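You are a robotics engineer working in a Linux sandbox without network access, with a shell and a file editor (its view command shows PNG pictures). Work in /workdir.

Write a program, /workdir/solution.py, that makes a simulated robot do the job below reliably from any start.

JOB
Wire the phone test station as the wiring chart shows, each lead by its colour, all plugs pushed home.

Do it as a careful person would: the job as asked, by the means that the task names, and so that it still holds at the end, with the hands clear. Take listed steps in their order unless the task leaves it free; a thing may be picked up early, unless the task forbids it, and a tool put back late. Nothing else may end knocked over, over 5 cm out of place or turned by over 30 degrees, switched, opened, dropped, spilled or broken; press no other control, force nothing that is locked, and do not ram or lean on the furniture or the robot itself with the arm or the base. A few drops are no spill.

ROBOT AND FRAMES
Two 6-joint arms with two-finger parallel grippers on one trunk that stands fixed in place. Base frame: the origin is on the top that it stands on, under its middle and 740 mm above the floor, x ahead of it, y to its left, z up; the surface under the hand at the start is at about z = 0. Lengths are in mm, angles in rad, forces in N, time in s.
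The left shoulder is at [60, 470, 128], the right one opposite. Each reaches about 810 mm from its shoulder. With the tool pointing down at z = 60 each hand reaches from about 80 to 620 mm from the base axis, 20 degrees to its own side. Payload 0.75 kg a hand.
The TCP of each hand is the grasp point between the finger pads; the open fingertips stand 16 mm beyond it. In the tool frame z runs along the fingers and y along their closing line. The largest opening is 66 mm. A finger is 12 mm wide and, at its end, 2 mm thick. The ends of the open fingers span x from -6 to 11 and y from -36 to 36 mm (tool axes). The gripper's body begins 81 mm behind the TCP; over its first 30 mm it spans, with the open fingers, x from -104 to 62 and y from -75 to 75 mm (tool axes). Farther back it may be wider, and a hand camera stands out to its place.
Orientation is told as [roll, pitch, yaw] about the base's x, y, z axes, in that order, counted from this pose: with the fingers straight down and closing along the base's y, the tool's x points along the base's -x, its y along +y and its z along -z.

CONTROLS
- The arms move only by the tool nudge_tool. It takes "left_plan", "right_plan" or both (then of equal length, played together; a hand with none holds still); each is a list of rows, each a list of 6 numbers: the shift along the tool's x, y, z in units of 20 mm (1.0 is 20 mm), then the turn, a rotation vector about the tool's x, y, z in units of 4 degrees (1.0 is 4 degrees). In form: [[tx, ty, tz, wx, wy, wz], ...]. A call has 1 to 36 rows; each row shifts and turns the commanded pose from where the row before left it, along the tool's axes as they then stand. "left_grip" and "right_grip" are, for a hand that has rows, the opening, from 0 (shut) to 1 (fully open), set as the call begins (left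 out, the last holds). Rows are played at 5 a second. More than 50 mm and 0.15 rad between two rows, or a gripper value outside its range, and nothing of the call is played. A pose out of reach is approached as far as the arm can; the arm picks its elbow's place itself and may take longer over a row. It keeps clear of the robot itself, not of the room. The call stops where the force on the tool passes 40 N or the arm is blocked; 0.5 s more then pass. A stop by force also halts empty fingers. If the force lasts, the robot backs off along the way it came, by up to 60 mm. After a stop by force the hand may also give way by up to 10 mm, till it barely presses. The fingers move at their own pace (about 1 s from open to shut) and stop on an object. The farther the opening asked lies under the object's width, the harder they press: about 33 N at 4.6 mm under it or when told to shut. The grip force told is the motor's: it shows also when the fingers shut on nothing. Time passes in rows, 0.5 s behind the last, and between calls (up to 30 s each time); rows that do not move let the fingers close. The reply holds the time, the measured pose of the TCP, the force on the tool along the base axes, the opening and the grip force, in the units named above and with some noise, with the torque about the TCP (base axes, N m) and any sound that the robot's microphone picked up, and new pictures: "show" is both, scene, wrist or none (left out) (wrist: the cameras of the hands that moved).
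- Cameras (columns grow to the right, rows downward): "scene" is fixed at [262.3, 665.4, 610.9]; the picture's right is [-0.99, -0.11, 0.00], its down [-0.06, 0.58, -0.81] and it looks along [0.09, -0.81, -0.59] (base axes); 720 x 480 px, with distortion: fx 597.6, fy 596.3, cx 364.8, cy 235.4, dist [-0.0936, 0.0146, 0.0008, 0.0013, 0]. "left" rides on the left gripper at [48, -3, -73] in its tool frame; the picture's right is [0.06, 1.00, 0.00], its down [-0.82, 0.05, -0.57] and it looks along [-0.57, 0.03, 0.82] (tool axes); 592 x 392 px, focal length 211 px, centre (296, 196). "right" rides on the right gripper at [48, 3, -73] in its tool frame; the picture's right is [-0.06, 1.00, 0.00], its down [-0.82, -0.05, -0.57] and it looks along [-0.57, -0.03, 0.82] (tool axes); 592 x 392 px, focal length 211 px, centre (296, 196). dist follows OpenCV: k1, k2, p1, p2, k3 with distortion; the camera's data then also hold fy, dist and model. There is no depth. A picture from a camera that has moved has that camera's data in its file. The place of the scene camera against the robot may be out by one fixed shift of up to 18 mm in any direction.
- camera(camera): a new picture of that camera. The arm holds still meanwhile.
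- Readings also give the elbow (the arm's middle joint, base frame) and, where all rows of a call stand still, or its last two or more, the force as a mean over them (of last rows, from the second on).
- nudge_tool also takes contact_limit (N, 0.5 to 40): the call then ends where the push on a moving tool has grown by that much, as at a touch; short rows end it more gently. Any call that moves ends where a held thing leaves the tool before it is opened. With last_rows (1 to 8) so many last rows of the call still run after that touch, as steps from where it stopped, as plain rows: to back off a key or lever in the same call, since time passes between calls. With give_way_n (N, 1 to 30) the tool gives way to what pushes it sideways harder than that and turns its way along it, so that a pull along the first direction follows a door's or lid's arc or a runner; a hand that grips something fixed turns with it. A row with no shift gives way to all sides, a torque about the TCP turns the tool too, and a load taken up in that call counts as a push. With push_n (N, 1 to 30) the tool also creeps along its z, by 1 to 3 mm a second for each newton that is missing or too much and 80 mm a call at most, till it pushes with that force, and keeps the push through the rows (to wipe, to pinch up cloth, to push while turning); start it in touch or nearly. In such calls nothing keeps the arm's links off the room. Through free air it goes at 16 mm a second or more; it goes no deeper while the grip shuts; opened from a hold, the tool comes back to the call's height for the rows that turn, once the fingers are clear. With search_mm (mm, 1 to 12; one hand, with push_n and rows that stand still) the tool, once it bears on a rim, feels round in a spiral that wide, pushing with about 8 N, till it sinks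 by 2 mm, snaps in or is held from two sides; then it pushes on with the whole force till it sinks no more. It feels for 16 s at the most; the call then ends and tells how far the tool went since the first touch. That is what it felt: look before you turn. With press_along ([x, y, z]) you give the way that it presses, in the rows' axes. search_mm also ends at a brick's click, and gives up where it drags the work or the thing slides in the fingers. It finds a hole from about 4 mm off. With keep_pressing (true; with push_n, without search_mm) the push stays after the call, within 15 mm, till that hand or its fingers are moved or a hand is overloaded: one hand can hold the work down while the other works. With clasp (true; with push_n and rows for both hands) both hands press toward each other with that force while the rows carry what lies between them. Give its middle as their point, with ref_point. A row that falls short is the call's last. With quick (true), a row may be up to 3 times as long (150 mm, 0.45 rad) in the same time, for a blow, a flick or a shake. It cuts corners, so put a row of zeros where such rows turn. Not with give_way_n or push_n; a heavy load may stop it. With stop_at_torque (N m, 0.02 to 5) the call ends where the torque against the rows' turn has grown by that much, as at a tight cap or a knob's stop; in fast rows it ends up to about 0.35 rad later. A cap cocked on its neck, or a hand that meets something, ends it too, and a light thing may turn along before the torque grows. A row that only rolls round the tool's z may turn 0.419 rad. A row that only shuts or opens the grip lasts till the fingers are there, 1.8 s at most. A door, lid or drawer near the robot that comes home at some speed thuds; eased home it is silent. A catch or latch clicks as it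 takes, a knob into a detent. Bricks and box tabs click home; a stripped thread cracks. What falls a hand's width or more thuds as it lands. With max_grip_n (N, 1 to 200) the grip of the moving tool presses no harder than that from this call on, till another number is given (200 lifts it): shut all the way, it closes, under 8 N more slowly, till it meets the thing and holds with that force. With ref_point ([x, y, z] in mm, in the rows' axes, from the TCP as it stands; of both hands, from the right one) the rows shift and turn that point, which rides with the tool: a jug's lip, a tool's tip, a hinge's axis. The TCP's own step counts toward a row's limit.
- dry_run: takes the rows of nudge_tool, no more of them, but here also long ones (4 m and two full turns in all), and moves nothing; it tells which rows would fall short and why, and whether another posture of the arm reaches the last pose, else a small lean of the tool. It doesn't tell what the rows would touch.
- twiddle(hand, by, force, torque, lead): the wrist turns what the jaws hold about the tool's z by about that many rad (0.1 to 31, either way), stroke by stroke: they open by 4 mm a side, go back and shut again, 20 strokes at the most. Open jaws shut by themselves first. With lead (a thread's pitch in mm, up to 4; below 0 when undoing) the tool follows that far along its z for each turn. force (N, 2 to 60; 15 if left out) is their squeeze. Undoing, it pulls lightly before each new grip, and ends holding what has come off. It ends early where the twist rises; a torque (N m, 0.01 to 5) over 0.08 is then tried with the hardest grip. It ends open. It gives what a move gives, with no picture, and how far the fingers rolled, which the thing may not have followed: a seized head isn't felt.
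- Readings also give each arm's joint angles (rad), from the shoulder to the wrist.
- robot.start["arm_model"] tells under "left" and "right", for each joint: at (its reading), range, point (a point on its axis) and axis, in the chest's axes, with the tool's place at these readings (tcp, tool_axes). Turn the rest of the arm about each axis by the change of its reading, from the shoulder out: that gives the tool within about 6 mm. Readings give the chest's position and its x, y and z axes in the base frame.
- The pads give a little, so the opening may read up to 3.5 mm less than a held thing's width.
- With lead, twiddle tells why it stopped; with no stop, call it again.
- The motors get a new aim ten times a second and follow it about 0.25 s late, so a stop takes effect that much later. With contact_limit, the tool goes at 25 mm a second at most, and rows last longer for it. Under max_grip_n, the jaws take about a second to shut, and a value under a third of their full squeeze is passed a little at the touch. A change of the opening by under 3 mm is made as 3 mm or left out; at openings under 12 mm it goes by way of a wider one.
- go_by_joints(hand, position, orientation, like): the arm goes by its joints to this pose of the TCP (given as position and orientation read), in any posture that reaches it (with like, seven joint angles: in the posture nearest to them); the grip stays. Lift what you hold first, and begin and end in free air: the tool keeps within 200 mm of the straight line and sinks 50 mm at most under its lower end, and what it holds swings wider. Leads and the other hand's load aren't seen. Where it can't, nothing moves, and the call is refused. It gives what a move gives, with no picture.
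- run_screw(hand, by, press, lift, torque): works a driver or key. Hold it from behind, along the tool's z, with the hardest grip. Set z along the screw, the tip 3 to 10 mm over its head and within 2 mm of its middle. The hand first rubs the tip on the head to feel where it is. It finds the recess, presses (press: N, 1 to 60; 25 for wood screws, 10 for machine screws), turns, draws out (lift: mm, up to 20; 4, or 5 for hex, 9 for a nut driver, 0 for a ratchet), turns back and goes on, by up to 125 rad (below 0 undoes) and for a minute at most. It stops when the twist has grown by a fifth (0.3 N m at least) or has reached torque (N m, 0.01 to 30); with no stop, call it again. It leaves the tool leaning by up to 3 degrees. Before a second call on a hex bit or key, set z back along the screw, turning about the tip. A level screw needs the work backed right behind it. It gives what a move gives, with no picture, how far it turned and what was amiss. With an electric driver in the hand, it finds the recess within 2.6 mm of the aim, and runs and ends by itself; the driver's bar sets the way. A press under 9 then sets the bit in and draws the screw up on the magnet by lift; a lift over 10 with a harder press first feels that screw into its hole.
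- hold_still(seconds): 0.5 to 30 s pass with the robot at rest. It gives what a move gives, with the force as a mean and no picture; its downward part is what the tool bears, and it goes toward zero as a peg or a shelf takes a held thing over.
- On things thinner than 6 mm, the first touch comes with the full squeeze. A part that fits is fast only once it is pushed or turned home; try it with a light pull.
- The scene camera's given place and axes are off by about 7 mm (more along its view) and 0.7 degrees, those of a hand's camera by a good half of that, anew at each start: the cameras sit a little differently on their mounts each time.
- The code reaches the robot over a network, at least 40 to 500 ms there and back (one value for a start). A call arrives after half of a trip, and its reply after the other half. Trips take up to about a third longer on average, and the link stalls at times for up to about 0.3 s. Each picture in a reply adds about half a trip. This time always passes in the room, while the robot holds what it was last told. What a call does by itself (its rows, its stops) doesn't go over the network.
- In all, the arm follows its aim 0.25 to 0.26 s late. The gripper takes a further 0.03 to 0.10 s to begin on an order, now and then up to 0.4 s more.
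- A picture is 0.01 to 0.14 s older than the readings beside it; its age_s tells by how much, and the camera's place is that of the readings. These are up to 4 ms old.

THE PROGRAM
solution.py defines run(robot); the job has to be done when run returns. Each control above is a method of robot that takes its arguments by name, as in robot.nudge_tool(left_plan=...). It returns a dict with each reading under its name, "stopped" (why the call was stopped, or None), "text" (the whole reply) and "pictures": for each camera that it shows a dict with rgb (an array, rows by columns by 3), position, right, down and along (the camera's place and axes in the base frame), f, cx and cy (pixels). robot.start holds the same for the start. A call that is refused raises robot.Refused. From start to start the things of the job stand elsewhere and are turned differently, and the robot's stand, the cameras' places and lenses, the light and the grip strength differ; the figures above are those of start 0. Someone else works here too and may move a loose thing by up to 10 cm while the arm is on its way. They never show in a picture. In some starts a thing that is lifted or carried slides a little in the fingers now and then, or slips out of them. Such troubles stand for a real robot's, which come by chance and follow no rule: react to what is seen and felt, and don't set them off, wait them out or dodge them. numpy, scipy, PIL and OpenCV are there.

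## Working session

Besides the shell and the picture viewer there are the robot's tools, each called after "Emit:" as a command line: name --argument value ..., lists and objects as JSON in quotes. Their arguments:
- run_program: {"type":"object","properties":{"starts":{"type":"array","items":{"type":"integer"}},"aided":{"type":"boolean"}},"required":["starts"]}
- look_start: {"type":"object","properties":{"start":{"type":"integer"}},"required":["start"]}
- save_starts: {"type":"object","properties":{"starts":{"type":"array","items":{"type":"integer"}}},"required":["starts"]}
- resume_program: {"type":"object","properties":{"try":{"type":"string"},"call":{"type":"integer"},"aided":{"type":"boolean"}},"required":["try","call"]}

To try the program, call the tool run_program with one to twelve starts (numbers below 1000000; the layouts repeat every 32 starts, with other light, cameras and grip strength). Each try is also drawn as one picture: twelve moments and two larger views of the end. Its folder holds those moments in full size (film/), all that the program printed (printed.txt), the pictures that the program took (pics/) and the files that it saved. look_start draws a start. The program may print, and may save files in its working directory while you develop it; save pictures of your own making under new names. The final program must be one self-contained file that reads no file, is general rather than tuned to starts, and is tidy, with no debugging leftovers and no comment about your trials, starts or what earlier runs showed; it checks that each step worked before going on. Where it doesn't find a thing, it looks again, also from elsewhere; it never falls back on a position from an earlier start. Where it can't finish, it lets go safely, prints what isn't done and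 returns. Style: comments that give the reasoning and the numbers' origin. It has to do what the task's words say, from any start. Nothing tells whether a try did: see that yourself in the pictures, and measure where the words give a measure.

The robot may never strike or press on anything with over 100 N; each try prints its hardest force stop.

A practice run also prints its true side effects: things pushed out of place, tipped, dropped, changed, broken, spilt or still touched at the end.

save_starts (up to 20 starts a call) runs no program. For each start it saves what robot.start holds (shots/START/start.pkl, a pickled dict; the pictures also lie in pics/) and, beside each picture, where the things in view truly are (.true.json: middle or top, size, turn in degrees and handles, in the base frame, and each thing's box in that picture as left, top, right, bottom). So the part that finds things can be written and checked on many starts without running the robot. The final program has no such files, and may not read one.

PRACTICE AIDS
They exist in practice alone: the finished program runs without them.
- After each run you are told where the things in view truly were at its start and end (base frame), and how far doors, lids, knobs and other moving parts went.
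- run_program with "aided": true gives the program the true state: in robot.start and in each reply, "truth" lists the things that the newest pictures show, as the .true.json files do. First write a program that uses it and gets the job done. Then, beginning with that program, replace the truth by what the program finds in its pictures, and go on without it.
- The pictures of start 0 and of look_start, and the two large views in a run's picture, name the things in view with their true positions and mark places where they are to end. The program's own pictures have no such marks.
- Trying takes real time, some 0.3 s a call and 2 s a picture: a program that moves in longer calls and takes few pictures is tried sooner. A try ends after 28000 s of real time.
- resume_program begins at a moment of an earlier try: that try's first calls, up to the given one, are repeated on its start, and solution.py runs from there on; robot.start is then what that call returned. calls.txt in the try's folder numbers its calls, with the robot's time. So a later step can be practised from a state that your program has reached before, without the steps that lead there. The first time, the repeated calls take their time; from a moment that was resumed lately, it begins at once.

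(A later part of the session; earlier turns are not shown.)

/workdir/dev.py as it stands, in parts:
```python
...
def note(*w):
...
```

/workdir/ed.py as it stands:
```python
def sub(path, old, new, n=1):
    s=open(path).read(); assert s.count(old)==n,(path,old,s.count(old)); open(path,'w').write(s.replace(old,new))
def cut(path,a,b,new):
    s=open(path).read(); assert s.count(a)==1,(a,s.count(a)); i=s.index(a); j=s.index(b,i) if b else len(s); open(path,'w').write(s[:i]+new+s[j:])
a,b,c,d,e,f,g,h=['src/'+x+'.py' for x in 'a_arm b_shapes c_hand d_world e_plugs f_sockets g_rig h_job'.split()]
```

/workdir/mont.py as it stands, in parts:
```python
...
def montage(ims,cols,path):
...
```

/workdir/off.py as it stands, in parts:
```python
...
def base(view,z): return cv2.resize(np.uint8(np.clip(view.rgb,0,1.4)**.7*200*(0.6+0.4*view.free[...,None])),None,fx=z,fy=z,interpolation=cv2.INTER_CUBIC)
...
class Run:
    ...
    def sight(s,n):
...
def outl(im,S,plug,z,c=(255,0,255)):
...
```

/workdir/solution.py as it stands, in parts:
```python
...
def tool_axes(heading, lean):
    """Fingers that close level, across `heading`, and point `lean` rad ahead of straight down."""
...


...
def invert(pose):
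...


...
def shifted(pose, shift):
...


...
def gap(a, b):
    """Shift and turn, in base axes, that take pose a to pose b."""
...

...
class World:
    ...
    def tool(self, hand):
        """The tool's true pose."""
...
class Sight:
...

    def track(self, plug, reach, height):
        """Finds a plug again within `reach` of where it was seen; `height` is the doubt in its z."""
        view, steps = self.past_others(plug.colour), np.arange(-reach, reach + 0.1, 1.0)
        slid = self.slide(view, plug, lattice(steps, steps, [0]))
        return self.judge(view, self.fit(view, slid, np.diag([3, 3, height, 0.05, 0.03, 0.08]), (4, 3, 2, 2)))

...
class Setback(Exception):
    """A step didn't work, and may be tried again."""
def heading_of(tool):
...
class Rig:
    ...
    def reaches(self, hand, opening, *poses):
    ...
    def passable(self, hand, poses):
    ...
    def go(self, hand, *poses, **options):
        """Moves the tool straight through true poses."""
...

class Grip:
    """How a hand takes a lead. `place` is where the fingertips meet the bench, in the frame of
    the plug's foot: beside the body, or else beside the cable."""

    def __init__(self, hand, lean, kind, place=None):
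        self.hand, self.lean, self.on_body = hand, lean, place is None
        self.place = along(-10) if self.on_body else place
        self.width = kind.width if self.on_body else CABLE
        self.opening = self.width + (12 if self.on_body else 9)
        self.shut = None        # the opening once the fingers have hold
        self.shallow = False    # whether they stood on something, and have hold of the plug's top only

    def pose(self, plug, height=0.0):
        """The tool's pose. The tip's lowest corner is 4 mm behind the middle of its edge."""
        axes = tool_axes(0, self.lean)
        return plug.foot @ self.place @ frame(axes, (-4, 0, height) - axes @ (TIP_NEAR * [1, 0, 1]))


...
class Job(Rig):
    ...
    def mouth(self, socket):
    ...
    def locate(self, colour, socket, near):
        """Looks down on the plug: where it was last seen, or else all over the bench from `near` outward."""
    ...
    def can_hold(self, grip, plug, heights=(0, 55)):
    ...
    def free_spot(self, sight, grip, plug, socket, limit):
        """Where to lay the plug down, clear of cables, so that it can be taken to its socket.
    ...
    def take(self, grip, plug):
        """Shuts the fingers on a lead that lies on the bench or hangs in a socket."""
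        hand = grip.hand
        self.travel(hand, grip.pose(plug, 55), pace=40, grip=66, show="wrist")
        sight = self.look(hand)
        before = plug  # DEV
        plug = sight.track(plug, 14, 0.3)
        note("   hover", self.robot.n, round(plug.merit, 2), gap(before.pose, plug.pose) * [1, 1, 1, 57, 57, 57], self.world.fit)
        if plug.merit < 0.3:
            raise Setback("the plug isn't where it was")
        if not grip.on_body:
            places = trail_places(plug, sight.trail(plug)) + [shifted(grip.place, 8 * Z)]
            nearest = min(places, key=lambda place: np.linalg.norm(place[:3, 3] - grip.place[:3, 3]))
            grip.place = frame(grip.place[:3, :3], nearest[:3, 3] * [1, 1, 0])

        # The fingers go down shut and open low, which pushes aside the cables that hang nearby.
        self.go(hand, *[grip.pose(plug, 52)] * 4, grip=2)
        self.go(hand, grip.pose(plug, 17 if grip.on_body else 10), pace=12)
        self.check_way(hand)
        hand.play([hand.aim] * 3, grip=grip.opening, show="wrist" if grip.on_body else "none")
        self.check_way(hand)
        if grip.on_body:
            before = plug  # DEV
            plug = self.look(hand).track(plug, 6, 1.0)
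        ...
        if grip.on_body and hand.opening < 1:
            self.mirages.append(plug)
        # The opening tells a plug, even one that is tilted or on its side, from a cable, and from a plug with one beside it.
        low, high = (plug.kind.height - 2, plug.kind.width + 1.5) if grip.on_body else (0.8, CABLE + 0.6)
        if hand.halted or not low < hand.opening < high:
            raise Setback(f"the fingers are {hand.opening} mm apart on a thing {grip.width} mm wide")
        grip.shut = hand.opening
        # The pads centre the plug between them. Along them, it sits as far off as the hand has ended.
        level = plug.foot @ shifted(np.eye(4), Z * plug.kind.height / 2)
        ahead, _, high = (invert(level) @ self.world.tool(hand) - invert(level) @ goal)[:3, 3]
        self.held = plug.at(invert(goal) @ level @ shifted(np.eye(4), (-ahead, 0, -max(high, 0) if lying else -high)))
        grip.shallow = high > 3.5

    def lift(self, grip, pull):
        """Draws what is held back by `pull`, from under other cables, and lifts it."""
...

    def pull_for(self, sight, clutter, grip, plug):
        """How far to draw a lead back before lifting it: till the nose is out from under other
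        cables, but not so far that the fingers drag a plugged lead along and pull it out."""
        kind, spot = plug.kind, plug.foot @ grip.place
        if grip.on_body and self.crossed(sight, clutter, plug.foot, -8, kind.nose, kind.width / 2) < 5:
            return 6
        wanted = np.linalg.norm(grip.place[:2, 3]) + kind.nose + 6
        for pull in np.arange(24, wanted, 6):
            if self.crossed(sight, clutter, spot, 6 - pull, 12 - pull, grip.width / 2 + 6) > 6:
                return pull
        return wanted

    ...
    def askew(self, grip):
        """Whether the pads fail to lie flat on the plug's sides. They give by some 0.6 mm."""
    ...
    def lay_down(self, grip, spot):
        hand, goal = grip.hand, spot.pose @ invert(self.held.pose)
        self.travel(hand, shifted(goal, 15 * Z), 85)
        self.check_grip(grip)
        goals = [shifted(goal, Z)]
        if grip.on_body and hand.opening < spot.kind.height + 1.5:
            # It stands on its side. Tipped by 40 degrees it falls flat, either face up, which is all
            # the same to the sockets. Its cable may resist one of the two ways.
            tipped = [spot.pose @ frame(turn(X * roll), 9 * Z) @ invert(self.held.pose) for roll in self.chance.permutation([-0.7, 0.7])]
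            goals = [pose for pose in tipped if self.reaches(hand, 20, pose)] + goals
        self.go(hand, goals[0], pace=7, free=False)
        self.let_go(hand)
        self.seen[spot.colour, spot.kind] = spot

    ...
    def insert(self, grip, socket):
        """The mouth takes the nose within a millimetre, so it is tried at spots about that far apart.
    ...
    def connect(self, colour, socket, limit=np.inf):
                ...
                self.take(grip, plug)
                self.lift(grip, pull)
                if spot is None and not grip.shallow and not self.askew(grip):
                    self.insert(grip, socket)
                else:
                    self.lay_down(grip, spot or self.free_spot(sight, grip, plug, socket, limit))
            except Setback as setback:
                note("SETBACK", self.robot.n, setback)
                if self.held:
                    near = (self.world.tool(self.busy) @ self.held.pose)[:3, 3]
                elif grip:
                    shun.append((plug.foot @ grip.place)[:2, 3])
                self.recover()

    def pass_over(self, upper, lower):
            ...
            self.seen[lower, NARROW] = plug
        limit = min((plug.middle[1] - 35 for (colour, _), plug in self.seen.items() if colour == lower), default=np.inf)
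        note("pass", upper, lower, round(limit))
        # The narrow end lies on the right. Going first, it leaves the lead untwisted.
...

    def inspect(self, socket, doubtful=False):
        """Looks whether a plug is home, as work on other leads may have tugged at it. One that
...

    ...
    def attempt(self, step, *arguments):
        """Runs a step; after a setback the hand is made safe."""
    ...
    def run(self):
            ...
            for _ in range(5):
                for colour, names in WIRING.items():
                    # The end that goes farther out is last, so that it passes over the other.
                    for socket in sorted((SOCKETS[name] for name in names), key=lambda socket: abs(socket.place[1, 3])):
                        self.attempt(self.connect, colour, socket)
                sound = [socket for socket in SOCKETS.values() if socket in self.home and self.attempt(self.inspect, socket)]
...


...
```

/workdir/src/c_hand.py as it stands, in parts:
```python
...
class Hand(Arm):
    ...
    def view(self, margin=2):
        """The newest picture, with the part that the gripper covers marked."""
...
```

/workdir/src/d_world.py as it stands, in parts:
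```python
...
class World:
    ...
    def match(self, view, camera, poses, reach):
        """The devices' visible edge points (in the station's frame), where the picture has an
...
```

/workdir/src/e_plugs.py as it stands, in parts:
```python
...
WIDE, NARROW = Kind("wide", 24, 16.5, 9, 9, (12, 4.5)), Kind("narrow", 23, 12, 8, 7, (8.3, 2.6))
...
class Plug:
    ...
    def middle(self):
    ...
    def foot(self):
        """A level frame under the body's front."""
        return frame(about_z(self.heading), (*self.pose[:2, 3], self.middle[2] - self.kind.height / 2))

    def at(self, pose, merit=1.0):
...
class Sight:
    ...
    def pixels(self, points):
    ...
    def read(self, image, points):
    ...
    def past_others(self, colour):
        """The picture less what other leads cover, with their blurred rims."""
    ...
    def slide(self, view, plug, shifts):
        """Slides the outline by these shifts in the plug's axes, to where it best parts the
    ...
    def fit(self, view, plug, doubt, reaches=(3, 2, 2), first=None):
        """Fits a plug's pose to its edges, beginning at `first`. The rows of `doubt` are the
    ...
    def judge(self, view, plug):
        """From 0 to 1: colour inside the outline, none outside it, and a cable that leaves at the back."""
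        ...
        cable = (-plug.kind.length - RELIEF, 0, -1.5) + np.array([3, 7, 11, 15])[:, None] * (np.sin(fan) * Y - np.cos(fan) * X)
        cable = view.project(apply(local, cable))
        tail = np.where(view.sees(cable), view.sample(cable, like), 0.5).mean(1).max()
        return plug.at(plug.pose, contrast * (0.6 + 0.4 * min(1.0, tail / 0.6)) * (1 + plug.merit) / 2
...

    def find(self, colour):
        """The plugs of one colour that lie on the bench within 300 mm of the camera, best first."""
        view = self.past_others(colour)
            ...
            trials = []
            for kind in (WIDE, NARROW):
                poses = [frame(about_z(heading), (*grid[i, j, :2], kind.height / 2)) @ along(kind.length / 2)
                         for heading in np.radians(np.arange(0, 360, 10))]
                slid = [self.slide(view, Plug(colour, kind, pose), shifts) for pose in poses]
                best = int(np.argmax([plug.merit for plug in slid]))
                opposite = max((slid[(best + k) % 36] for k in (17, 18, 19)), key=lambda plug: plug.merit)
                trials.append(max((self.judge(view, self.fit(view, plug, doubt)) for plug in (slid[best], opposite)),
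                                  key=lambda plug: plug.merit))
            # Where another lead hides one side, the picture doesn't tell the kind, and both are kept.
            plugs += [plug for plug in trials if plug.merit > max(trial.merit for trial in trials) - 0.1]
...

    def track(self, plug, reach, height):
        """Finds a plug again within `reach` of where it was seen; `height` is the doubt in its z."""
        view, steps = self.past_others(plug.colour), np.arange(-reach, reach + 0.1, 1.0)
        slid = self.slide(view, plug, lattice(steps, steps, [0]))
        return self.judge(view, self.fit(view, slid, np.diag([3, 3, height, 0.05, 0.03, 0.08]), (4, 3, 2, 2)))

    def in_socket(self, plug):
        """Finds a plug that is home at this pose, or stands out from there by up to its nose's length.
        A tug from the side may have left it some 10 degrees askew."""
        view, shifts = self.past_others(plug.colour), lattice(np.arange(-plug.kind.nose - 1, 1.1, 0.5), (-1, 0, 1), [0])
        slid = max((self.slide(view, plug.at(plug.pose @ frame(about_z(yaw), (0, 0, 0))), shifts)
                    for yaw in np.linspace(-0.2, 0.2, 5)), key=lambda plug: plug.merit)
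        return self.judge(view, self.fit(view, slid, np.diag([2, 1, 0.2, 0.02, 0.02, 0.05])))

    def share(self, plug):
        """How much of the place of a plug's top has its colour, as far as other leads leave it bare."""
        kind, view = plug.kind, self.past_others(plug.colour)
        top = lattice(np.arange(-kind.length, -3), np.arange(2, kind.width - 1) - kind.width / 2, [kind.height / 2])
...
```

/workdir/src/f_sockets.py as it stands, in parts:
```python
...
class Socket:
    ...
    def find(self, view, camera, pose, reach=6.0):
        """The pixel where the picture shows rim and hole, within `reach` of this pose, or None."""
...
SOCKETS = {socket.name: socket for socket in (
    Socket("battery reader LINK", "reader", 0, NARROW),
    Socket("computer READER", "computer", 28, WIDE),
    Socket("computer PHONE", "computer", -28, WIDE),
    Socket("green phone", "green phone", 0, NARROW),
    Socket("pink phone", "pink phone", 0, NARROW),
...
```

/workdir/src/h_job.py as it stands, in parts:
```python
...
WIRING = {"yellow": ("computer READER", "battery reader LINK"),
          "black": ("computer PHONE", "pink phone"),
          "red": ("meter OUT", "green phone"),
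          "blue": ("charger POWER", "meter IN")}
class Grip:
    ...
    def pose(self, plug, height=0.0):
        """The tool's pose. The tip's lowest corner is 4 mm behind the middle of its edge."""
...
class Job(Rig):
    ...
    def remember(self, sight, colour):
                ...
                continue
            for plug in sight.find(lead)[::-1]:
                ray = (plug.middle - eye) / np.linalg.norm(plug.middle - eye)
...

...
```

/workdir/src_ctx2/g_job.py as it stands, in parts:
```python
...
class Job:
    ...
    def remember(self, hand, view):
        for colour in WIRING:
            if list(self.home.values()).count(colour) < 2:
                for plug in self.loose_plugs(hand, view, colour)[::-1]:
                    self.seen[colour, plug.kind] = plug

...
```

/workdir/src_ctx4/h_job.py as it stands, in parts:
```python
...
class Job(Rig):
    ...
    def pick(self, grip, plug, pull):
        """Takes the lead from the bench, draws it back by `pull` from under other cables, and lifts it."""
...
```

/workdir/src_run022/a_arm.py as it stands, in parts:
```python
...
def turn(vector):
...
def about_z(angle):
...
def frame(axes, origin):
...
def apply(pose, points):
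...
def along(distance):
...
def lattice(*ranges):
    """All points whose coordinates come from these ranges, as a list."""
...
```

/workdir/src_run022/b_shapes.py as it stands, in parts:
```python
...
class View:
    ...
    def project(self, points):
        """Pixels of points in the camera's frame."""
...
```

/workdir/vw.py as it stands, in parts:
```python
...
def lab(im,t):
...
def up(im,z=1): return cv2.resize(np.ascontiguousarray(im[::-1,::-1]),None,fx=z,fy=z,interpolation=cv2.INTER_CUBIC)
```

```bash
cd /workdir && python3 - <<'E'
from ed import *
sub(e,'''        return frame(about_z(self.heading), (*self.pose[:2, 3], self.middle[2] - self.kind.height / 2))
''','''        depth = np.abs(self.pose[2, 1:3]) @ self.kind.high[1:]
        return frame(about_z(self.heading), (*self.pose[:2, 3], self.middle[2] - depth))

    @property
    def level(self):
        """The axes of its foot, in its own axes."""
        return self.pose[:3, :3].T @ about_z(self.heading)

    @property
    def pitch(self):
        """By how much its tail is raised."""
        return -np.arcsin(self.pose[2, 0])

    def lying(self, pitch, roll):
        """The plug on the same spot of the bench, as its cable may hold it: tail raised, and rolled."""
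        axes = about_z(self.heading) @ turn(Y * pitch) @ turn(X * roll)
        lowest = (np.vstack([self.kind.nose_corners, self.kind.parts[0]]) @ axes[2]).min()
        return self.at(frame(axes, (*(self.middle + axes[:, 0] * self.kind.length / 2)[:2], -lowest)))
''')
sub(e,'''        cable = view.project(apply(local, cable))
''','''        cable = view.project(apply(local, cable @ turn(X * -np.arctan2(*plug.pose[2, 1:3])).T))
''')
sub(e,'''    def find(self, colour):
        """The plugs of one colour that lie on the bench within 300 mm of the camera, best first."""''','''    def find(self, colour, sought=None):
        """The plugs of one colour that lie on the bench within 300 mm of the camera, best first.
        If no other kind than `sought` is to be expected, it is also looked for on its side."""''')
sub(e,'''            for kind in (WIDE, NARROW):
                poses = [frame(about_z(heading), (*grid[i, j, :2], kind.height / 2)) @ along(kind.length / 2)
                         for heading in np.radians(np.arange(0, 360, 10))]
                slid = [self.slide(view, Plug(colour, kind, pose), shifts) for pose in poses]
''','''            for kind, roll in [(WIDE, 0), (NARROW, 0)] + [(sought, np.pi / 2)] * (sought is not None):
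                plug = Plug(colour, kind, along(kind.length / 2)).lying(0, roll)
                slid = [self.slide(view, plug.at(frame(about_z(heading), (*grid[i, j, :2], 0)) @ plug.pose), shifts @ plug.level.T)
                        for heading in np.radians(np.arange(0, 360, 10))]
''')
sub(e,'''                trials.append(max((self.judge(view, self.fit(view, plug, doubt)) for plug in (slid[best], opposite)),
                                  key=lambda plug: plug.merit))
''','''                fits = [self.judge(view, self.fit(view, one, doubt @ np.kron(np.eye(2), plug.level.T))) for one in (slid[best], opposite)]
                trials.append(max(fits, key=lambda plug: plug.merit))
                trials[-1].merit -= 0.05 * roll
''')
cut(e,'''        view, steps = self.past_others(plug.colour), np.arange(-reach''','''    def in_socket''','''        view, steps = self.past_others(plug.colour), np.arange(-reach, reach + 0.1, 1.0)

        def refit(plug, doubt):
            slid = self.slide(view, plug, lattice(steps, steps, [0]) @ plug.level.T)
            return self.judge(view, self.fit(view, slid, np.diag(doubt) @ np.kron(np.eye(2), plug.level.T), (4, 3, 2, 2)))

        best = refit(plug, [3, 3, height, 0.05, 0.03, 0.08])
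        if best.merit < 0.65 and plug.foot[2, 3] < 20:
            tilted = max((refit(plug.lying(pitch, roll), [3, 3, height, 0.2, 0.1, 0.1])
                          for pitch in (0, 0.25, 0.5) for roll in (0, -0.7, 0.7, np.pi / 2)), key=lambda plug: plug.merit)
            if tilted.merit > best.merit + 0.12:
                return tilted
        return best

''')
sub(h,'''            for plug in sight.find(lead)[::-1]:''','''            loose = [SOCKETS[name].kind for name in WIRING[lead] if SOCKETS[name] not in self.home]
            for plug in sight.find(lead, loose[0] if len(loose) == 1 else None)[::-1]:''')
E
cat > tt.py <<'E'
import sys,re
from off import *
# tt.py RUN..: re-track hover/close pictures with low merit
ims=[]
for run in map(int,sys.argv[1:]):
  for d in sorted(glob.glob(f'runs/{run:03d}_start*')):
    s=int(d.split('start')[1]); R=None; cnt=0
    for l in open(d+'/notes.txt'):
        m=re.match(r'(\d+) (\w+) (.*?) \[ *(\S+) +(\S+) *\] (\S+)',l)
        if m: pick=m; prev=None
        m=re.match(r'   (hover|close) (\d+) (\S+)',l)
        if m and m.group(1)=='hover': hov=int(m.group(2)),float(m.group(3))
        if m and m.group(1)=='close' and min(hov[1],float(m.group(3)))<.55 and cnt<4:
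            cnt+=1; R=R or Run(run,s); col=pick.group(2); kind=SOCKETS[pick.group(3)].kind
            p=Plug(col,kind,frame(about_z(np.radians(float(pick.group(6)))),(float(pick.group(4)),float(pick.group(5)),kind.height/2))@along(kind.length/2))
            out=[]
            for n,reach,hh,old in ((hov[0],14,.3,hov[1]),(int(m.group(2)),6,1.,m.group(3))):
                J,H,S=R.sight(n); p=S.track(p,reach,hh)
                t=[t for t in R.L[n][2].get('truth',[]) if t['name']==f'{kind.name} {col} plug']
                out.append(f"{old}->{p.merit:.2f} p{np.degrees(p.pitch):.0f} r{np.degrees(np.arctan2(*p.pose[2,1:3])):.0f} e{(apply(p.pose,(-12.7,0,0))-t[0]['centre']).round(0) if t else ''}")
                z=4; im=base(S.view,z); outl(im,S,p,z); u=np.int32(S.pixels(p.middle)*z); im=np.pad(im,((200,200),(200,200),(0,0))); u+=200
                ims.append(lab(up(im[u[1]-110:u[1]+110,u[0]-95:u[0]+95]),f'{s}:{n}'))
            print(run,s,hov[0],col,kind.name,*out,sep='  ')
montage(ims,8,'view/a.png')
E
python3 tt.py 21 22
```

```text
21  11  298  blue  narrow  0.67->0.67 p-0 r0 e[ 4.  1. -1.]  0.07->0.90 p28 r88 e[-2.  6.  8.]
21  11  305  blue  narrow  0.54->0.54 p0 r0 e[ 4.  1. -1.]  0.69->0.69 p2 r1 e[ 4.  1. -1.]
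21  11  404  blue  wide  0.53->0.88 p21 r-1 e[1. 2. 3.]  0.64->0.92 p20 r-1 e[1. 3. 2.]Traceback (most recent call last):
  File "/workdir/tt.py", line 22, in <module>
    ims.append(lab(up(im[u[1]-110:u[1]+110,u[0]-95:u[0]+95]),f'{s}:{n}'))
                   ~~^^^^^^^^^^^^^^^^^^^^^^^^^^^^^^^^^^^^^^^
  File "/workdir/vw.py", line 29, in up
    def up(im,z=1): return cv2.resize(np.ascontiguousarray(im[::-1,::-1]),None,fx=z,fy=z,interpolation=cv2.INTER_CUBIC)
                           ~~~~~~~~~~^^^^^^^^^^^^^^^^^^^^^^^^^^^^^^^^^^^^^^^^^^^^^^^^^^^^^^^^^^^^^^^^^^^^^^^^^^^^^^^^^^
cv2.error: OpenCV(4.12.0) /io/opencv/modules/imgproc/src/resize.cpp:4208: error: (-215:Assertion failed) !ssize.empty() in function 'resize'
```

View /workdir/view/a.png

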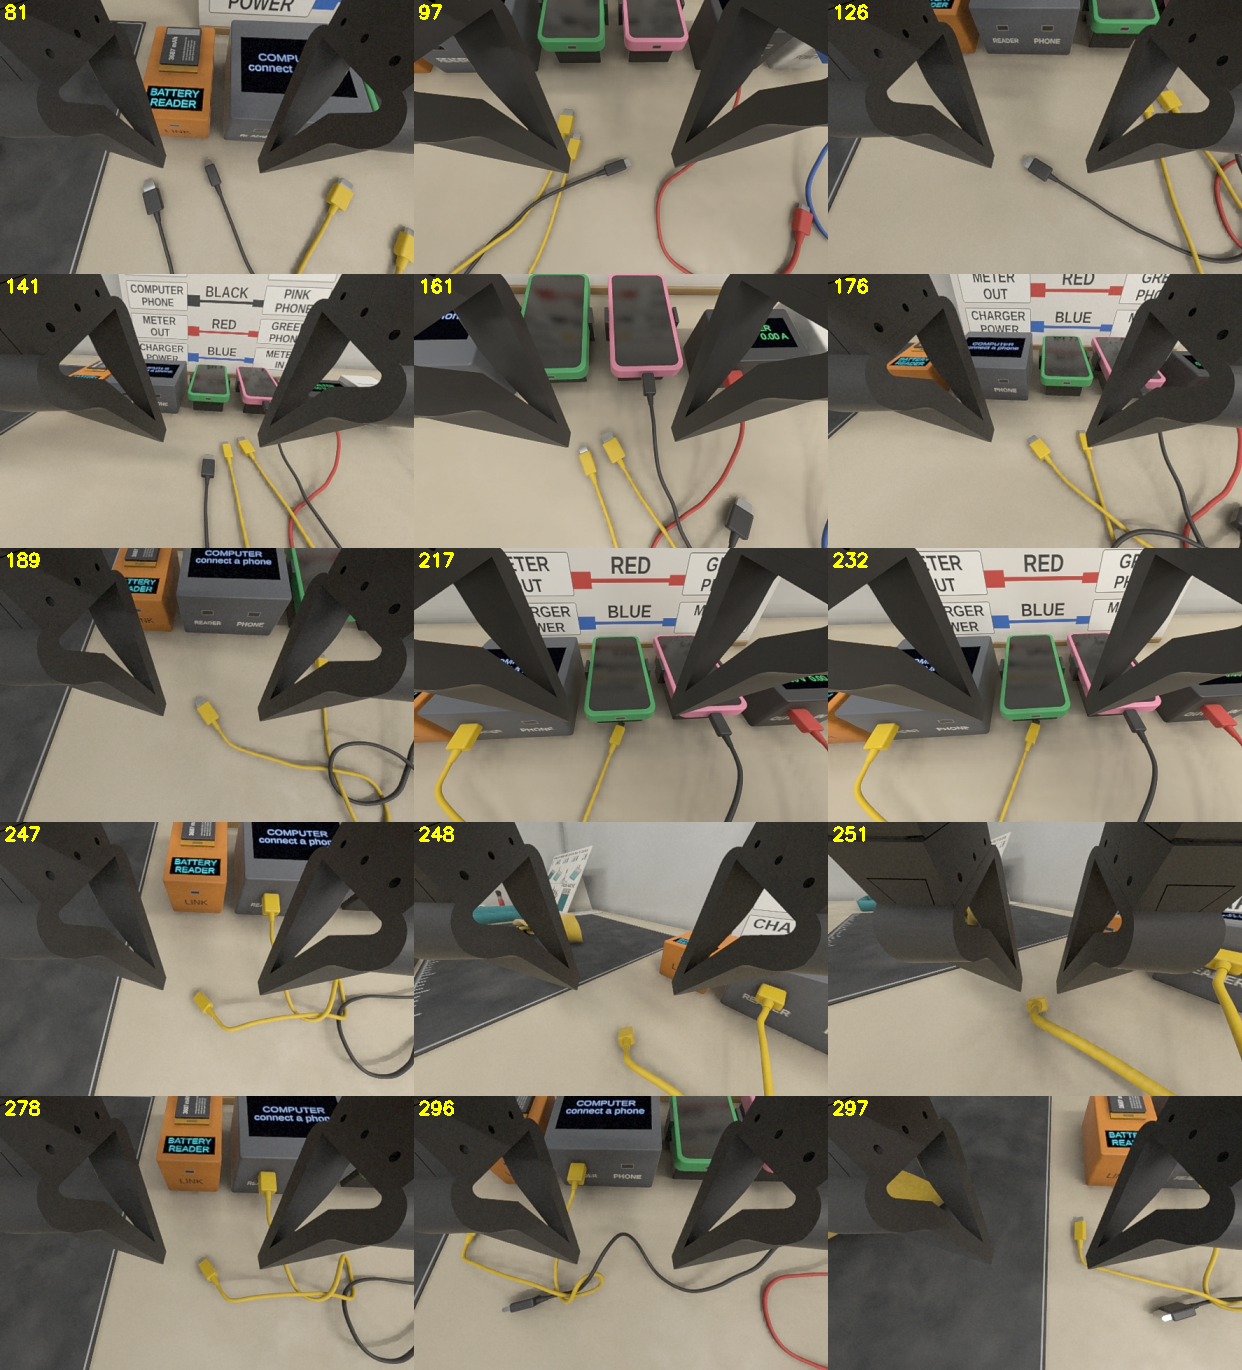

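```bash
cd /workdir && python3 - <<'E'
s=open('tt.py').read()
s=s.replace("and cnt<4:","and cnt<4 and hov[0]-int(pick.group(1))<5:")
open('tt.py','w').write(s)
E
python3 tt.py 21 22
```

```text
21  11  298  blue  narrow  0.67->0.67 p-0 r0 e[ 4.  1. -1.]  0.07->0.90 p28 r88 e[-2.  6.  8.]
21  11  305  blue  narrow  0.54->0.54 p0 r0 e[ 4.  1. -1.]  0.69->0.69 p2 r1 e[ 4.  1. -1.]
21  11  404  blue  wide  0.53->0.88 p21 r-1 e[1. 2. 3.]  0.64->0.92 p20 r-1 e[1. 3. 2.]
22  10  216  black  narrow  0.54->0.54 p0 r0 e[7. 1. 0.]  0.44->0.43 p-0 r-0 e[ 2. -0.  0.]
22  12  98  black  narrow  0.53->0.52 p1 r1 e[-2.  4. -1.]  0.55->0.53 p1 r1 e[-2.  4. -1.]
22  12  248  yellow  narrow  0.37->0.97 p36 r-13 e[-1. -0. -1.]  0.16->0.76 p36 r-14 e[-1. -0. -1.]
22  12  255  yellow  narrow  0.42->0.91 p36 r-7 e[-1. -0. -1.]  0.19->0.98 p36 r-10 e[-1. -0. -1.]
22  12  272  yellow  narrow  0.34->0.93 p32 r-5 e[-2. -0.  0.]  0.16->0.78 p33 r-7 e[ 1.  1. -1.]
22  13  358  red  narrow  0.67->0.98 p7 r-67 e[-2.  1. -2.]  0.54->0.98 p7 r-66 e[-1.  2. -3.]
22  13  371  red  narrow  0.49->0.97 p1 r-73 e[-2. -0. -1.]  0.44->0.95 p1 r-73 e[-3. -1. -2.]
22  13  385  red  narrow  0.45->0.97 p-0 r-76 e[-3. -0. -1.]  0.35->0.96 p-0 r-76 e[-4.  0. -1.]
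22  13  400  red  narrow  0.38->0.98 p-0 r-78 e[-3.  1. -1.]  0.32->0.97 p-0 r-77 e[-2.  1. -1.]
22  5  211  red  narrow  0.92->0.93 p1 r0 e[-3. -1.  0.]  0.19->1.00 p28 r-52 e[-17.  10.   9.]
```

View /workdir/view/a.png

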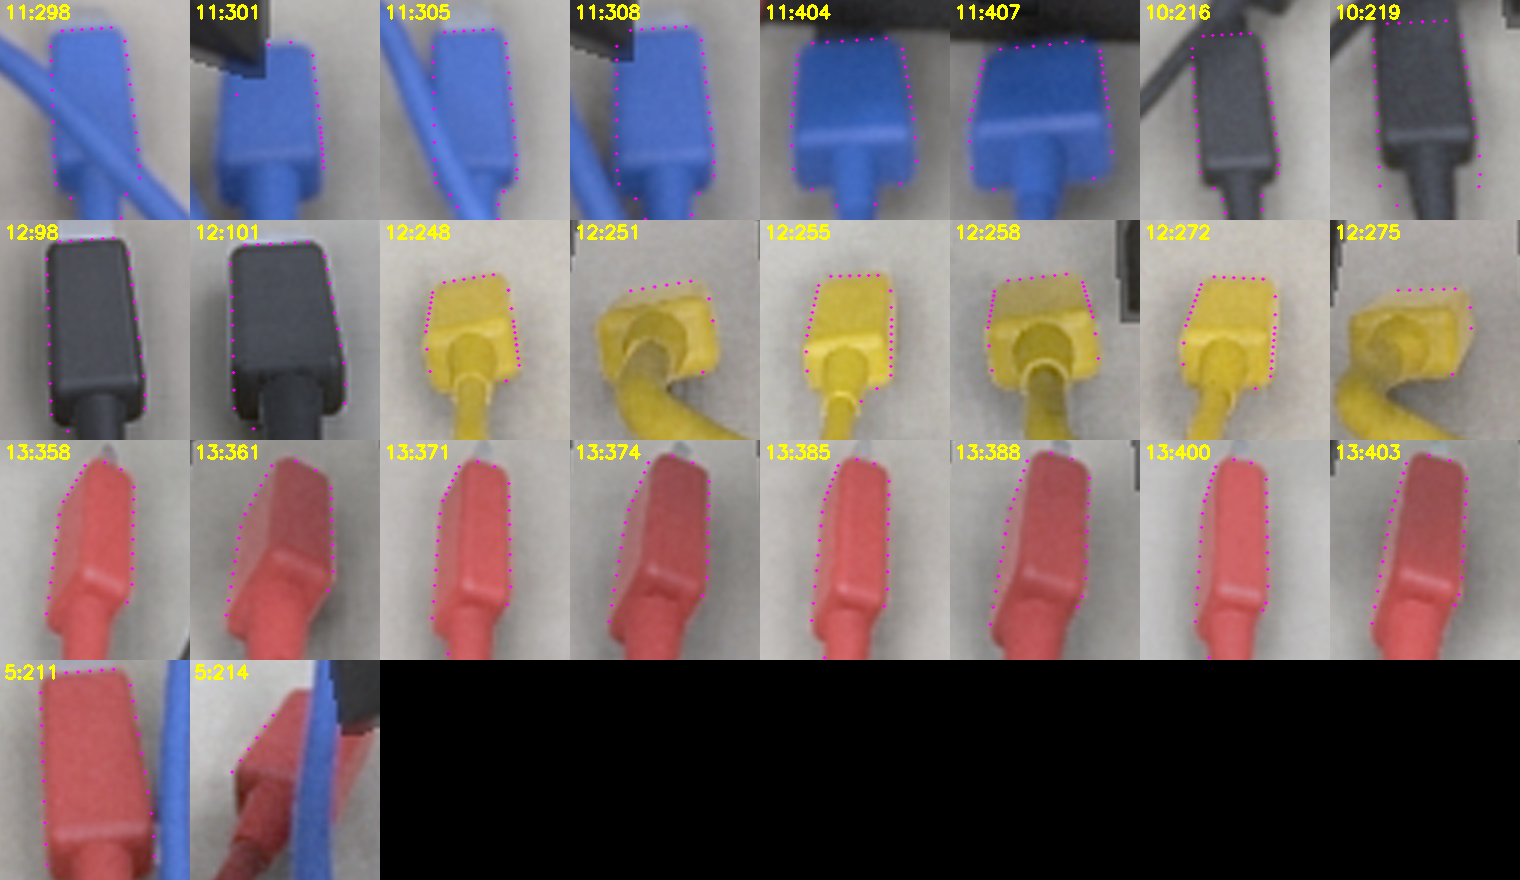

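```bash
cd /workdir && python3 - <<'E'
from ed import *
cut(e,'''    def track(self, plug, reach, height):''','''    def in_socket''','''    def track(self, plug, reach, height, tilt=0.04):
        """Finds a plug again within `reach` of where it was seen; `height` and `tilt` are the doubts in those."""
        view, steps = self.past_others(plug.colour), np.arange(-reach, reach + 0.1, 1.0)
        slid = self.slide(view, plug, lattice(steps, steps, [0]) @ plug.level.T)
        doubt = np.diag([3, 3, height, tilt * 1.3, tilt * 0.7, 0.08]) @ np.kron(np.eye(2), plug.level.T)
        return self.judge(view, self.fit(view, slid, doubt, (4, 3, 2, 2)))

    def from_behind(self, plug):
        """Finds a plug again in a slanting view, which also shows whether it lies flat."""
        best = self.track(plug, 14, 0.3)
        if best.merit < 0.7 and plug.foot[2, 3] < 20:
            tilted = max((self.track(plug.lying(pitch, roll), 14, 0.3, 0.15)
                          for pitch in (0, 0.25, 0.5) for roll in (0, -0.7, 0.7, np.pi / 2)), key=lambda plug: plug.merit)
            if tilted.merit > best.merit + 0.15:
                return tilted
        return best

''')
sub(h,'''        plug = sight.track(plug, 14, 0.3)
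''','''        plug = sight.from_behind(plug)
''')
sub(h,'''            raise Setback("the plug isn't where it was")
''','''            raise Setback("the plug isn't where it was")
        if grip.on_body and plug.pitch > 0.15:
            # The hand leans less, so that the plug sits in it as a level one would.
            upright = Grip(hand, max(grip.lean - plug.pitch, 0), plug.kind)
            if self.can_hold(upright, plug):
                grip.lean, grip.slant = upright.lean, upright.slant
''')
cut(h,'''        level = plug.foot @ shifted(np.eye(4), Z * plug.kind.height / 2)''','''        grip.shallow = high''','''        ahead, _, high = plug.foot[:3, :3].T @ gap(goal, self.world.tool(hand))[:3]
        seat = frame(turn(Y * plug.pitch), (-ahead, 0, plug.pose[2, 3] - plug.foot[2, 3] - (max(high, 0) if lying else high)))
        self.held = plug.at(invert(goal) @ plug.foot @ seat)
''')
sub(h,'''        hand, goal = grip.hand, spot.pose @ invert(self.held.pose)
''','''        hand, goal = grip.hand, grip.pose(spot)
        lowest = apply(goal @ self.held.pose, np.vstack([spot.kind.nose_corners, spot.kind.parts[0]]))[:, 2].min()
        goal = shifted(goal, Z * max(-lowest, 0))
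''')
sub(h,'''    def pull_for(self''','''    def swing(self, hand, socket, toward):
        """Carries the held end most of the way to a spot as high up as arm and lead allow. The lead
        then unfolds in the air, and doesn't sweep along the leads that it crosses."""
        here, poses = self.world.tool(hand), []
        tethers = [self.mouth(other)[:3, 3] for other in self.home if self.home[other] == self.held.colour]
        for share in (0, 0.4, 0.8):
            spot = here[:2, 3] + share * (toward[:2] - here[:2, 3])
            for z, lean in lattice(np.arange(SWING, 100, -20), (0.5, 0.8)):
                pose = frame(tool_axes(heading_of(here) * (1 - share), lean), (*spot, z))
                if all(np.linalg.norm(pose[:3, 3] - tether) < 330 for tether in tethers) \\
                        and self.reaches(hand, 0, pose) and self.passable(hand, poses + [pose]):
                    poses.append(pose)
                    break
        note("   swing", *[pose[:3, 3].round() for pose in poses])
        if poses:
            self.go(hand, *poses, pace=25)

    def pull_for(self''')
sub(h,'''class Grip:''','''SWING = 240


class Grip:''')
sub(h,'''                self.lift(grip, pull)
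                if spot is None and not grip.shallow and not self.askew(grip):
                    self.insert(grip, socket)
                else:
                    self.lay_down(grip, spot or self.free_spot(sight, grip, plug, socket, limit))
''','''                self.lift(grip, pull)
                if spot is None and (grip.shallow or self.askew(grip)):
                    spot = self.free_spot(sight, grip, plug, socket, limit)
                toward = spot.middle if spot else mouth - 100 * X
                if limit < np.inf and abs(toward[1] - plug.middle[1]) > 80:
                    self.swing(grip.hand, socket, toward)
                if spot:
                    self.lay_down(grip, spot)
                else:
                    self.insert(grip, socket)
''')
sub(h,'''        limit = min((plug.middle[1] - 35 for (colour, _), plug in self.seen.items() if colour == lower), default=np.inf)
''','''        # Should that lead have been dragged beyond the upper one's sockets, it has to come back over it anyway.
        rightmost = min(self.mouth(SOCKETS[name])[1, 3] for name in WIRING[upper])
        limit = max(min((plug.middle[1] - 35 for (colour, _), plug in self.seen.items() if colour == lower), default=1e3), rightmost - 50)
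''')
sub(h,'''    def inspect(self, socket''','''    def ends(self, colour):
        """A lead's open sockets. Where both are, the plug that lies farther their way is first,
        so that it doesn't pass over the other and twist the lead."""
        sockets = [SOCKETS[name] for name in WIRING[colour] if SOCKETS[name] not in self.home]
        places = {}
        for socket in sockets * (len(sockets) == 2):
            plug = self.locate(colour, socket, self.mouth(socket)[:3, 3] - 110 * X)[1]
            if plug:
                self.seen[colour, socket.kind], places[socket] = plug, plug.middle[1]
        way = np.sign(sum(self.mouth(socket)[1, 3] - y for socket, y in places.items()))
        return sorted(sockets, key=lambda socket: -way * places[socket] if socket in places else np.inf)

    def inspect(self, socket''')
cut(h,'''                for colour, names in WIRING.items():
                    # The end that goes farther''','''                        self.attempt(self.connect, colour, socket)''','''                for colour in WIRING:
                    for socket in self.attempt(self.ends, colour) or []:
''')
E
cat > x1.py <<'E'


def _short(self):
    self.attempt(self.survey)
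    self.attempt(self.pass_over, "blue", "red")
    self.attempt(self.connect, "red", SOCKETS["meter OUT"])
    self.attempt(self.pass_over, "black", "yellow")
    self.attempt(self.call, None)
Job.run = _short
E
cat src/*.py dev.py x1.py > solution.py; python3 -c "import ast;ast.parse(open('solution.py').read())"; cat build.sh
```

```text
cd /workdir; cat src/*.py dev.py > solution.py; python3 -c "import solution"
```

Emit:
run_program --starts '[12,10,13,7,30,25]' --aided true

```text
start 12: the program ran to its end; ended at 304 s after 132 calls; force stops 0; side effects: none; picture: runs/023_start12/film.png
truly, at the start (base frame, mm): yellow test lead middle [269.0, 45.0, 3.0]; wide yellow plug middle [385.0, 6.0, 5.0], turned -126.0 degrees; narrow yellow plug middle [342.0, -50.0, 4.0], turned -125.0 degrees; black test lead middle [278.0, 125.0, 3.0]; wide black plug middle [368.0, 205.0, 5.0], turned -65.0 degrees; narrow black plug middle [398.0, 142.0, 4.0], turned -65.0 degrees; red test lead middle [165.0, -195.0, 2.0]; wide red plug middle [281.0, -231.0, 5.0], turned -124.0 degrees; narrow red plug middle [240.0, -289.0, 4.0], turned -124.0 degrees; blue test lead middle [217.0, -77.0, 2.0]; wide blue plug middle [335.0, -103.0, 5.0], turned -119.0 degrees; narrow blue plug middle [300.0, -164.0, 4.0], turned -119.0 degrees; wiring chart middle [667.0, -74.0, 162.0], turned -91.0 degrees
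truly, at the end (base frame, mm): yellow test lead middle [284.0, 37.0, 4.0]; wide yellow plug middle [381.0, -20.0, 5.0], turned 71.0 degrees; narrow yellow plug middle [330.0, -62.0, 5.0], turned 14.0 degrees; black test lead middle [285.0, 14.0, 6.0]; wide black plug middle [372.0, 180.0, 5.0], turned -29.0 degrees; narrow black plug middle [336.0, -154.0, 4.0], turned -144.0 degrees; red test lead middle [275.0, -196.0, 11.0]; wide red plug middle [430.0, -241.0, 40.0], turned -90.0 degrees; narrow red plug middle [245.0, -297.0, 4.0], turned -134.0 degrees; blue test lead middle [290.0, -367.0, 13.0]; wide blue plug middle [431.0, -365.0, 40.0], turned -90.0 degrees; narrow blue plug middle [351.0, -462.0, 4.0], turned -119.0 degrees; yellow cloth middle [381.0, 523.0, 25.0], its own corners [[423.0, 411.0, 3.0], [407.0, 519.0, 11.0], [269.0, 598.0, 3.0], [467.0, 587.0, 3.0]], 27% lying open; wiring chart middle [667.0, -74.0, 162.0], turned -91.0 degrees

start 10: the program ran to its end; ended at 368 s after 165 calls; force stops 0; side effects: none; picture: runs/023_start10/film.png
truly, at the start (base frame, mm): yellow test lead middle [197.0, -11.0, 3.0]; wide yellow plug middle [309.0, 38.0, 5.0], turned -84.0 degrees; narrow yellow plug middle [316.0, -32.0, 4.0], turned -84.0 degrees; black test lead middle [209.0, 206.0, 2.0]; wide black plug middle [327.0, 179.0, 5.0], turned -120.0 degrees; narrow black plug middle [292.0, 119.0, 4.0], turned -120.0 degrees; red test lead middle [186.0, -163.0, 2.0]; wide red plug middle [304.0, -193.0, 5.0], turned -121.0 degrees; narrow red plug middle [266.0, -253.0, 4.0], turned -121.0 degrees; blue test lead middle [137.0, -39.0, 2.0]; wide blue plug middle [257.0, -19.0, 5.0], turned -98.0 degrees;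 narrow blue plug middle [246.0, -89.0, 4.0], turned -98.0 degrees; wiring chart middle [625.0, 16.0, 162.0], turned -93.0 degrees
truly, at the end (base frame, mm): yellow test lead middle [263.0, -135.0, 9.0]; wide yellow plug middle [277.0, -15.0, 5.0], turned -23.0 degrees; narrow yellow plug middle [331.0, -38.0, 5.0], turned -17.0 degrees; black test lead middle [235.0, -112.0, 15.0]; wide black plug middle [293.0, -82.0, 6.0], turned -113.0 degrees; narrow black plug middle [379.0, -100.0, 40.0], turned -90.0 degrees; red test lead middle [230.0, -177.0, 8.0]; wide red plug middle [380.0, -191.0, 39.0], turned -90.0 degrees; narrow red plug middle [268.0, -256.0, 4.0], turned -107.0 degrees; blue test lead middle [266.0, -256.0, 15.0]; wide blue plug middle [381.0, -315.0, 40.0], turned -90.0 degrees; narrow blue plug middle [279.0, -360.0, 5.0], turned -144.0 degrees

start 13: the program ran to its end; ended at 248 s after 119 calls; force stops 0; side effects: none; picture: runs/023_start13/film.png
truly, at the start (base frame, mm): yellow test lead middle [147.0, 3.0, 2.0]; wide yellow plug middle [236.0, 86.0, 5.0], turned -64.0 degrees; narrow yellow plug middle [266.0, 23.0, 4.0], turned -64.0 degrees; black test lead middle [143.0, 205.0, 2.0]; wide black plug middle [245.0, 271.0, 5.0], turned -74.0 degrees; narrow black plug middle [263.0, 203.0, 4.0], turned -74.0 degrees; red test lead middle [183.0, -148.0, 3.0]; wide red plug middle [301.0, -187.0, 5.0], turned -121.0 degrees; narrow red plug middle [256.0, -238.0, 4.0], turned -125.0 degrees; blue test lead middle [185.0, -85.0, 3.0]; wide blue plug middle [308.0, -65.0, 5.0], turned -97.0 degrees; narrow blue plug middle [293.0, -128.0, 4.0], turned -95.0 degrees; wiring chart middle [550.0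, 73.0, 162.0], turned -92.0 degrees; yellow cloth middle [282.0, 623.0, 25.0], its own corners [[323.0, 511.0, 3.0], [307.0, 619.0, 11.0], [169.0, 698.0, 3.0], [367.0, 687.0, 3.0]], 27% lying open
truly, at the end (base frame, mm): yellow test lead middle [144.0, 7.0, 2.0]; wide yellow plug middle [233.0, 86.0, 5.0], turned -71.0 degrees; narrow yellow plug middle [266.0, 23.0, 4.0], turned -64.0 degrees; black test lead middle [194.0, -81.0, 10.0]; wide black plug middle [262.0, -54.0, 5.0], turned -93.0 degrees; narrow black plug middle [329.0, -50.0, 40.0], turned -89.0 degrees; red test lead middle [194.0, -185.0, 10.0]; wide red plug middle [330.0, -141.0, 40.0], turned -90.0 degrees; narrow red plug middle [279.0, -251.0, 4.0], turned -93.0 degrees; blue test lead middle [189.0, -219.0, 6.0]; wide blue plug middle [169.0, -340.0, 5.0], turned 6.0 degrees; narrow blue plug middle [238.0, -327.0, 4.0], turned 7.0 degrees; yellow cloth middle [282.0, 623.0, 25.0], its own corners [[323.0, 511.0, 3.0], [307.0, 619.0, 11.0], [169.0, 698.0, 3.0], [367.0, 687.0, 3.0]], 27% lying open

start 7: the program ran to its end; ended at 264 s after 126 calls; force stops 0; side effects: none; picture: runs/023_start7/film.png
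truly, at the start (base frame, mm): yellow test lead middle [180.0, 164.0, 2.0]; wide yellow plug middle [298.0, 135.0, 5.0], turned -120.0 degrees; narrow yellow plug middle [262.0, 76.0, 4.0], turned -120.0 degrees; black test lead middle [162.0, 299.0, 2.0]; wide black plug middle [283.0, 299.0, 5.0], turned -107.0 degrees; narrow black plug middle [262.0, 232.0, 4.0], turned -107.0 degrees; red test lead middle [46.0, -215.0, 2.0]; wide red plug middle [137.0, -135.0, 5.0], turned -66.0 degrees; narrow red plug middle [165.0, -200.0, 4.0], turned -66.0 degrees; blue test lead middle [165.0, -74.0, 2.0]; wide blue plug middle [281.0, -39.0, 5.0], turned -90.0 degrees; narrow blue plug middle [280.0, -109.0, 4.0], turned -90.0 degrees; wiring chart middle [576.0, 58.0, 162.0], turned -91.0 degrees; yellow cloth middle [282.0, 623.0, 25.0], its own corners [[323.0, 511.0, 3.0], [307.0, 619.0, 11.0], [169.0, 698.0, 3.0], [367.0, 687.0, 3.0]], 27% lying open
truly, at the end (base frame, mm): yellow test lead middle [180.0, 164.0, 2.0]; wide yellow plug middle [298.0, 135.0, 5.0], turned -120.0 degrees; narrow yellow plug middle [262.0, 76.0, 4.0], turned -120.0 degrees; black test lead middle [192.0, -50.0, 13.0]; wide black plug middle [265.0, 26.0, 5.0], turned -75.0 degrees; narrow black plug middle [329.0, -50.0, 40.0], turned -90.0 degrees; red test lead middle [191.0, -138.0, 11.0]; wide red plug middle [330.0, -141.0, 40.0], turned -90.0 degrees; narrow red plug middle [252.0, -229.0, 4.0], turned -117.0 degrees; blue test lead middle [193.0, -276.0, 12.0]; wide blue plug middle [330.0, -265.0, 40.0], turned -90.0 degrees; narrow blue plug middle [270.0, -350.0, 4.0], turned -102.0 degrees; yellow cloth middle [282.0, 623.0, 25.0], its own corners [[323.0, 511.0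, 3.0], [307.0, 619.0, 11.0], [169.0, 698.0, 3.0], [367.0, 687.0, 3.0]], 27% lying open

start 30: the program ran to its end; ended at 290 s after 143 calls; force stops 0; side effects: none; picture: runs/023_start30/film.png
truly, at the start (base frame, mm): yellow test lead middle [183.0, 109.0, 2.0]; wide yellow plug middle [305.0, 110.0, 5.0], turned -107.0 degrees; narrow yellow plug middle [284.0, 43.0, 4.0], turned -107.0 degrees; black test lead middle [186.0, 266.0, 3.0]; wide black plug middle [304.0, 241.0, 5.0], turned -121.0 degrees; narrow black plug middle [268.0, 181.0, 4.0], turned -121.0 degrees; red test lead middle [131.0, -161.0, 3.0]; wide red plug middle [232.0, -94.0, 5.0], turned -73.0 degrees; narrow red plug middle [251.0, -161.0, 4.0], turned -73.0 degrees; blue test lead middle [191.0, -98.0, 2.0]; wide blue plug middle [288.0, -24.0, 5.0], turned -70.0 degrees; narrow blue plug middle [311.0, -90.0, 4.0], turned -70.0 degrees; wiring chart middle [619.0, -10.0, 162.0], turned -92.0 degrees
truly, at the end (base frame, mm): yellow test lead middle [183.0, 109.0, 2.0]; wide yellow plug middle [305.0, 110.0, 5.0], turned -107.0 degrees; narrow yellow plug middle [284.0, 43.0, 4.0], turned -107.0 degrees; black test lead middle [233.0, -98.0, 11.0]; wide black plug middle [283.0, -3.0, 5.0], turned -66.0 degrees; narrow black plug middle [379.0, -100.0, 40.0], turned -90.0 degrees; red test lead middle [225.0, -186.0, 13.0]; wide red plug middle [380.0, -191.0, 40.0], turned -89.0 degrees; narrow red plug middle [257.0, -165.0, 4.0], turned -36.0 degrees; blue test lead middle [279.0, -256.0, 20.0]; wide blue plug middle [380.0, -315.0, 40.0], turned -90.0 degrees; narrow blue plug middle [379.0, -239.0, 40.0], turned -90.0 degrees; yellow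 cloth middle [332.0, 573.0, 25.0], its own corners [[373.0, 461.0, 3.0], [357.0, 569.0, 11.0], [219.0, 648.0, 3.0], [417.0, 637.0, 3.0]], 27% lying open

start 25: the program ran to its end; ended at 312 s after 152 calls; force stops 0; side effects: none; picture: runs/023_start25/film.png
truly, at the start (base frame, mm): yellow test lead middle [145.0, 1.0, 2.0]; wide yellow plug middle [231.0, 87.0, 5.0], turned -62.0 degrees; narrow yellow plug middle [263.0, 25.0, 4.0], turned -62.0 degrees; black test lead middle [172.0, 160.0, 2.0]; wide black plug middle [255.0, 250.0, 5.0], turned -59.0 degrees; narrow black plug middle [289.0, 189.0, 4.0], turned -59.0 degrees; red test lead middle [56.0, -102.0, 2.0]; wide red plug middle [178.0, -100.0, 5.0], turned -106.0 degrees; narrow red plug middle [157.0, -167.0, 4.0], turned -106.0 degrees; blue test lead middle [168.0, -135.0, 5.0]; wide blue plug middle [268.0, -74.0, 5.0], turned -72.0 degrees; narrow blue plug middle [289.0, -141.0, 4.0], turned -72.0 degrees; wiring chart middle [551.0, -91.0, 162.0], turned -95.0 degrees
truly, at the end (base frame, mm): yellow test lead middle [137.0, 16.0, 2.0]; wide yellow plug middle [228.0, 88.0, 5.0], turned -74.0 degrees; narrow yellow plug middle [262.0, 25.0, 4.0], turned -67.0 degrees; black test lead middle [194.0, -101.0, 12.0]; wide black plug middle [273.0, -37.0, 5.0], turned -83.0 degrees; narrow black plug middle [329.0, -100.0, 40.0], turned -90.0 degrees; red test lead middle [210.0, -211.0, 11.0]; wide red plug middle [330.0, -191.0, 40.0], turned -90.0 degrees; narrow red plug middle [290.0, -164.0, 4.0], turned -41.0 degrees; blue test lead middle [229.0, -278.0, 21.0]; wide blue plug middle [330.0, -315.0, 40.0], turned -90.0 degrees; narrow blue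 plug middle [329.0, -239.0, 40.0], turned -90.0 degrees; yellow cloth middle [282.0, 573.0, 25.0], its own corners [[323.0, 461.0, 3.0], [307.0, 569.0, 11.0], [169.0, 648.0, 3.0], [367.0, 637.0, 3.0]], 27% lying open; wiring chart middle [551.0, -91.0, 162.0], turned -95.0 degrees
```

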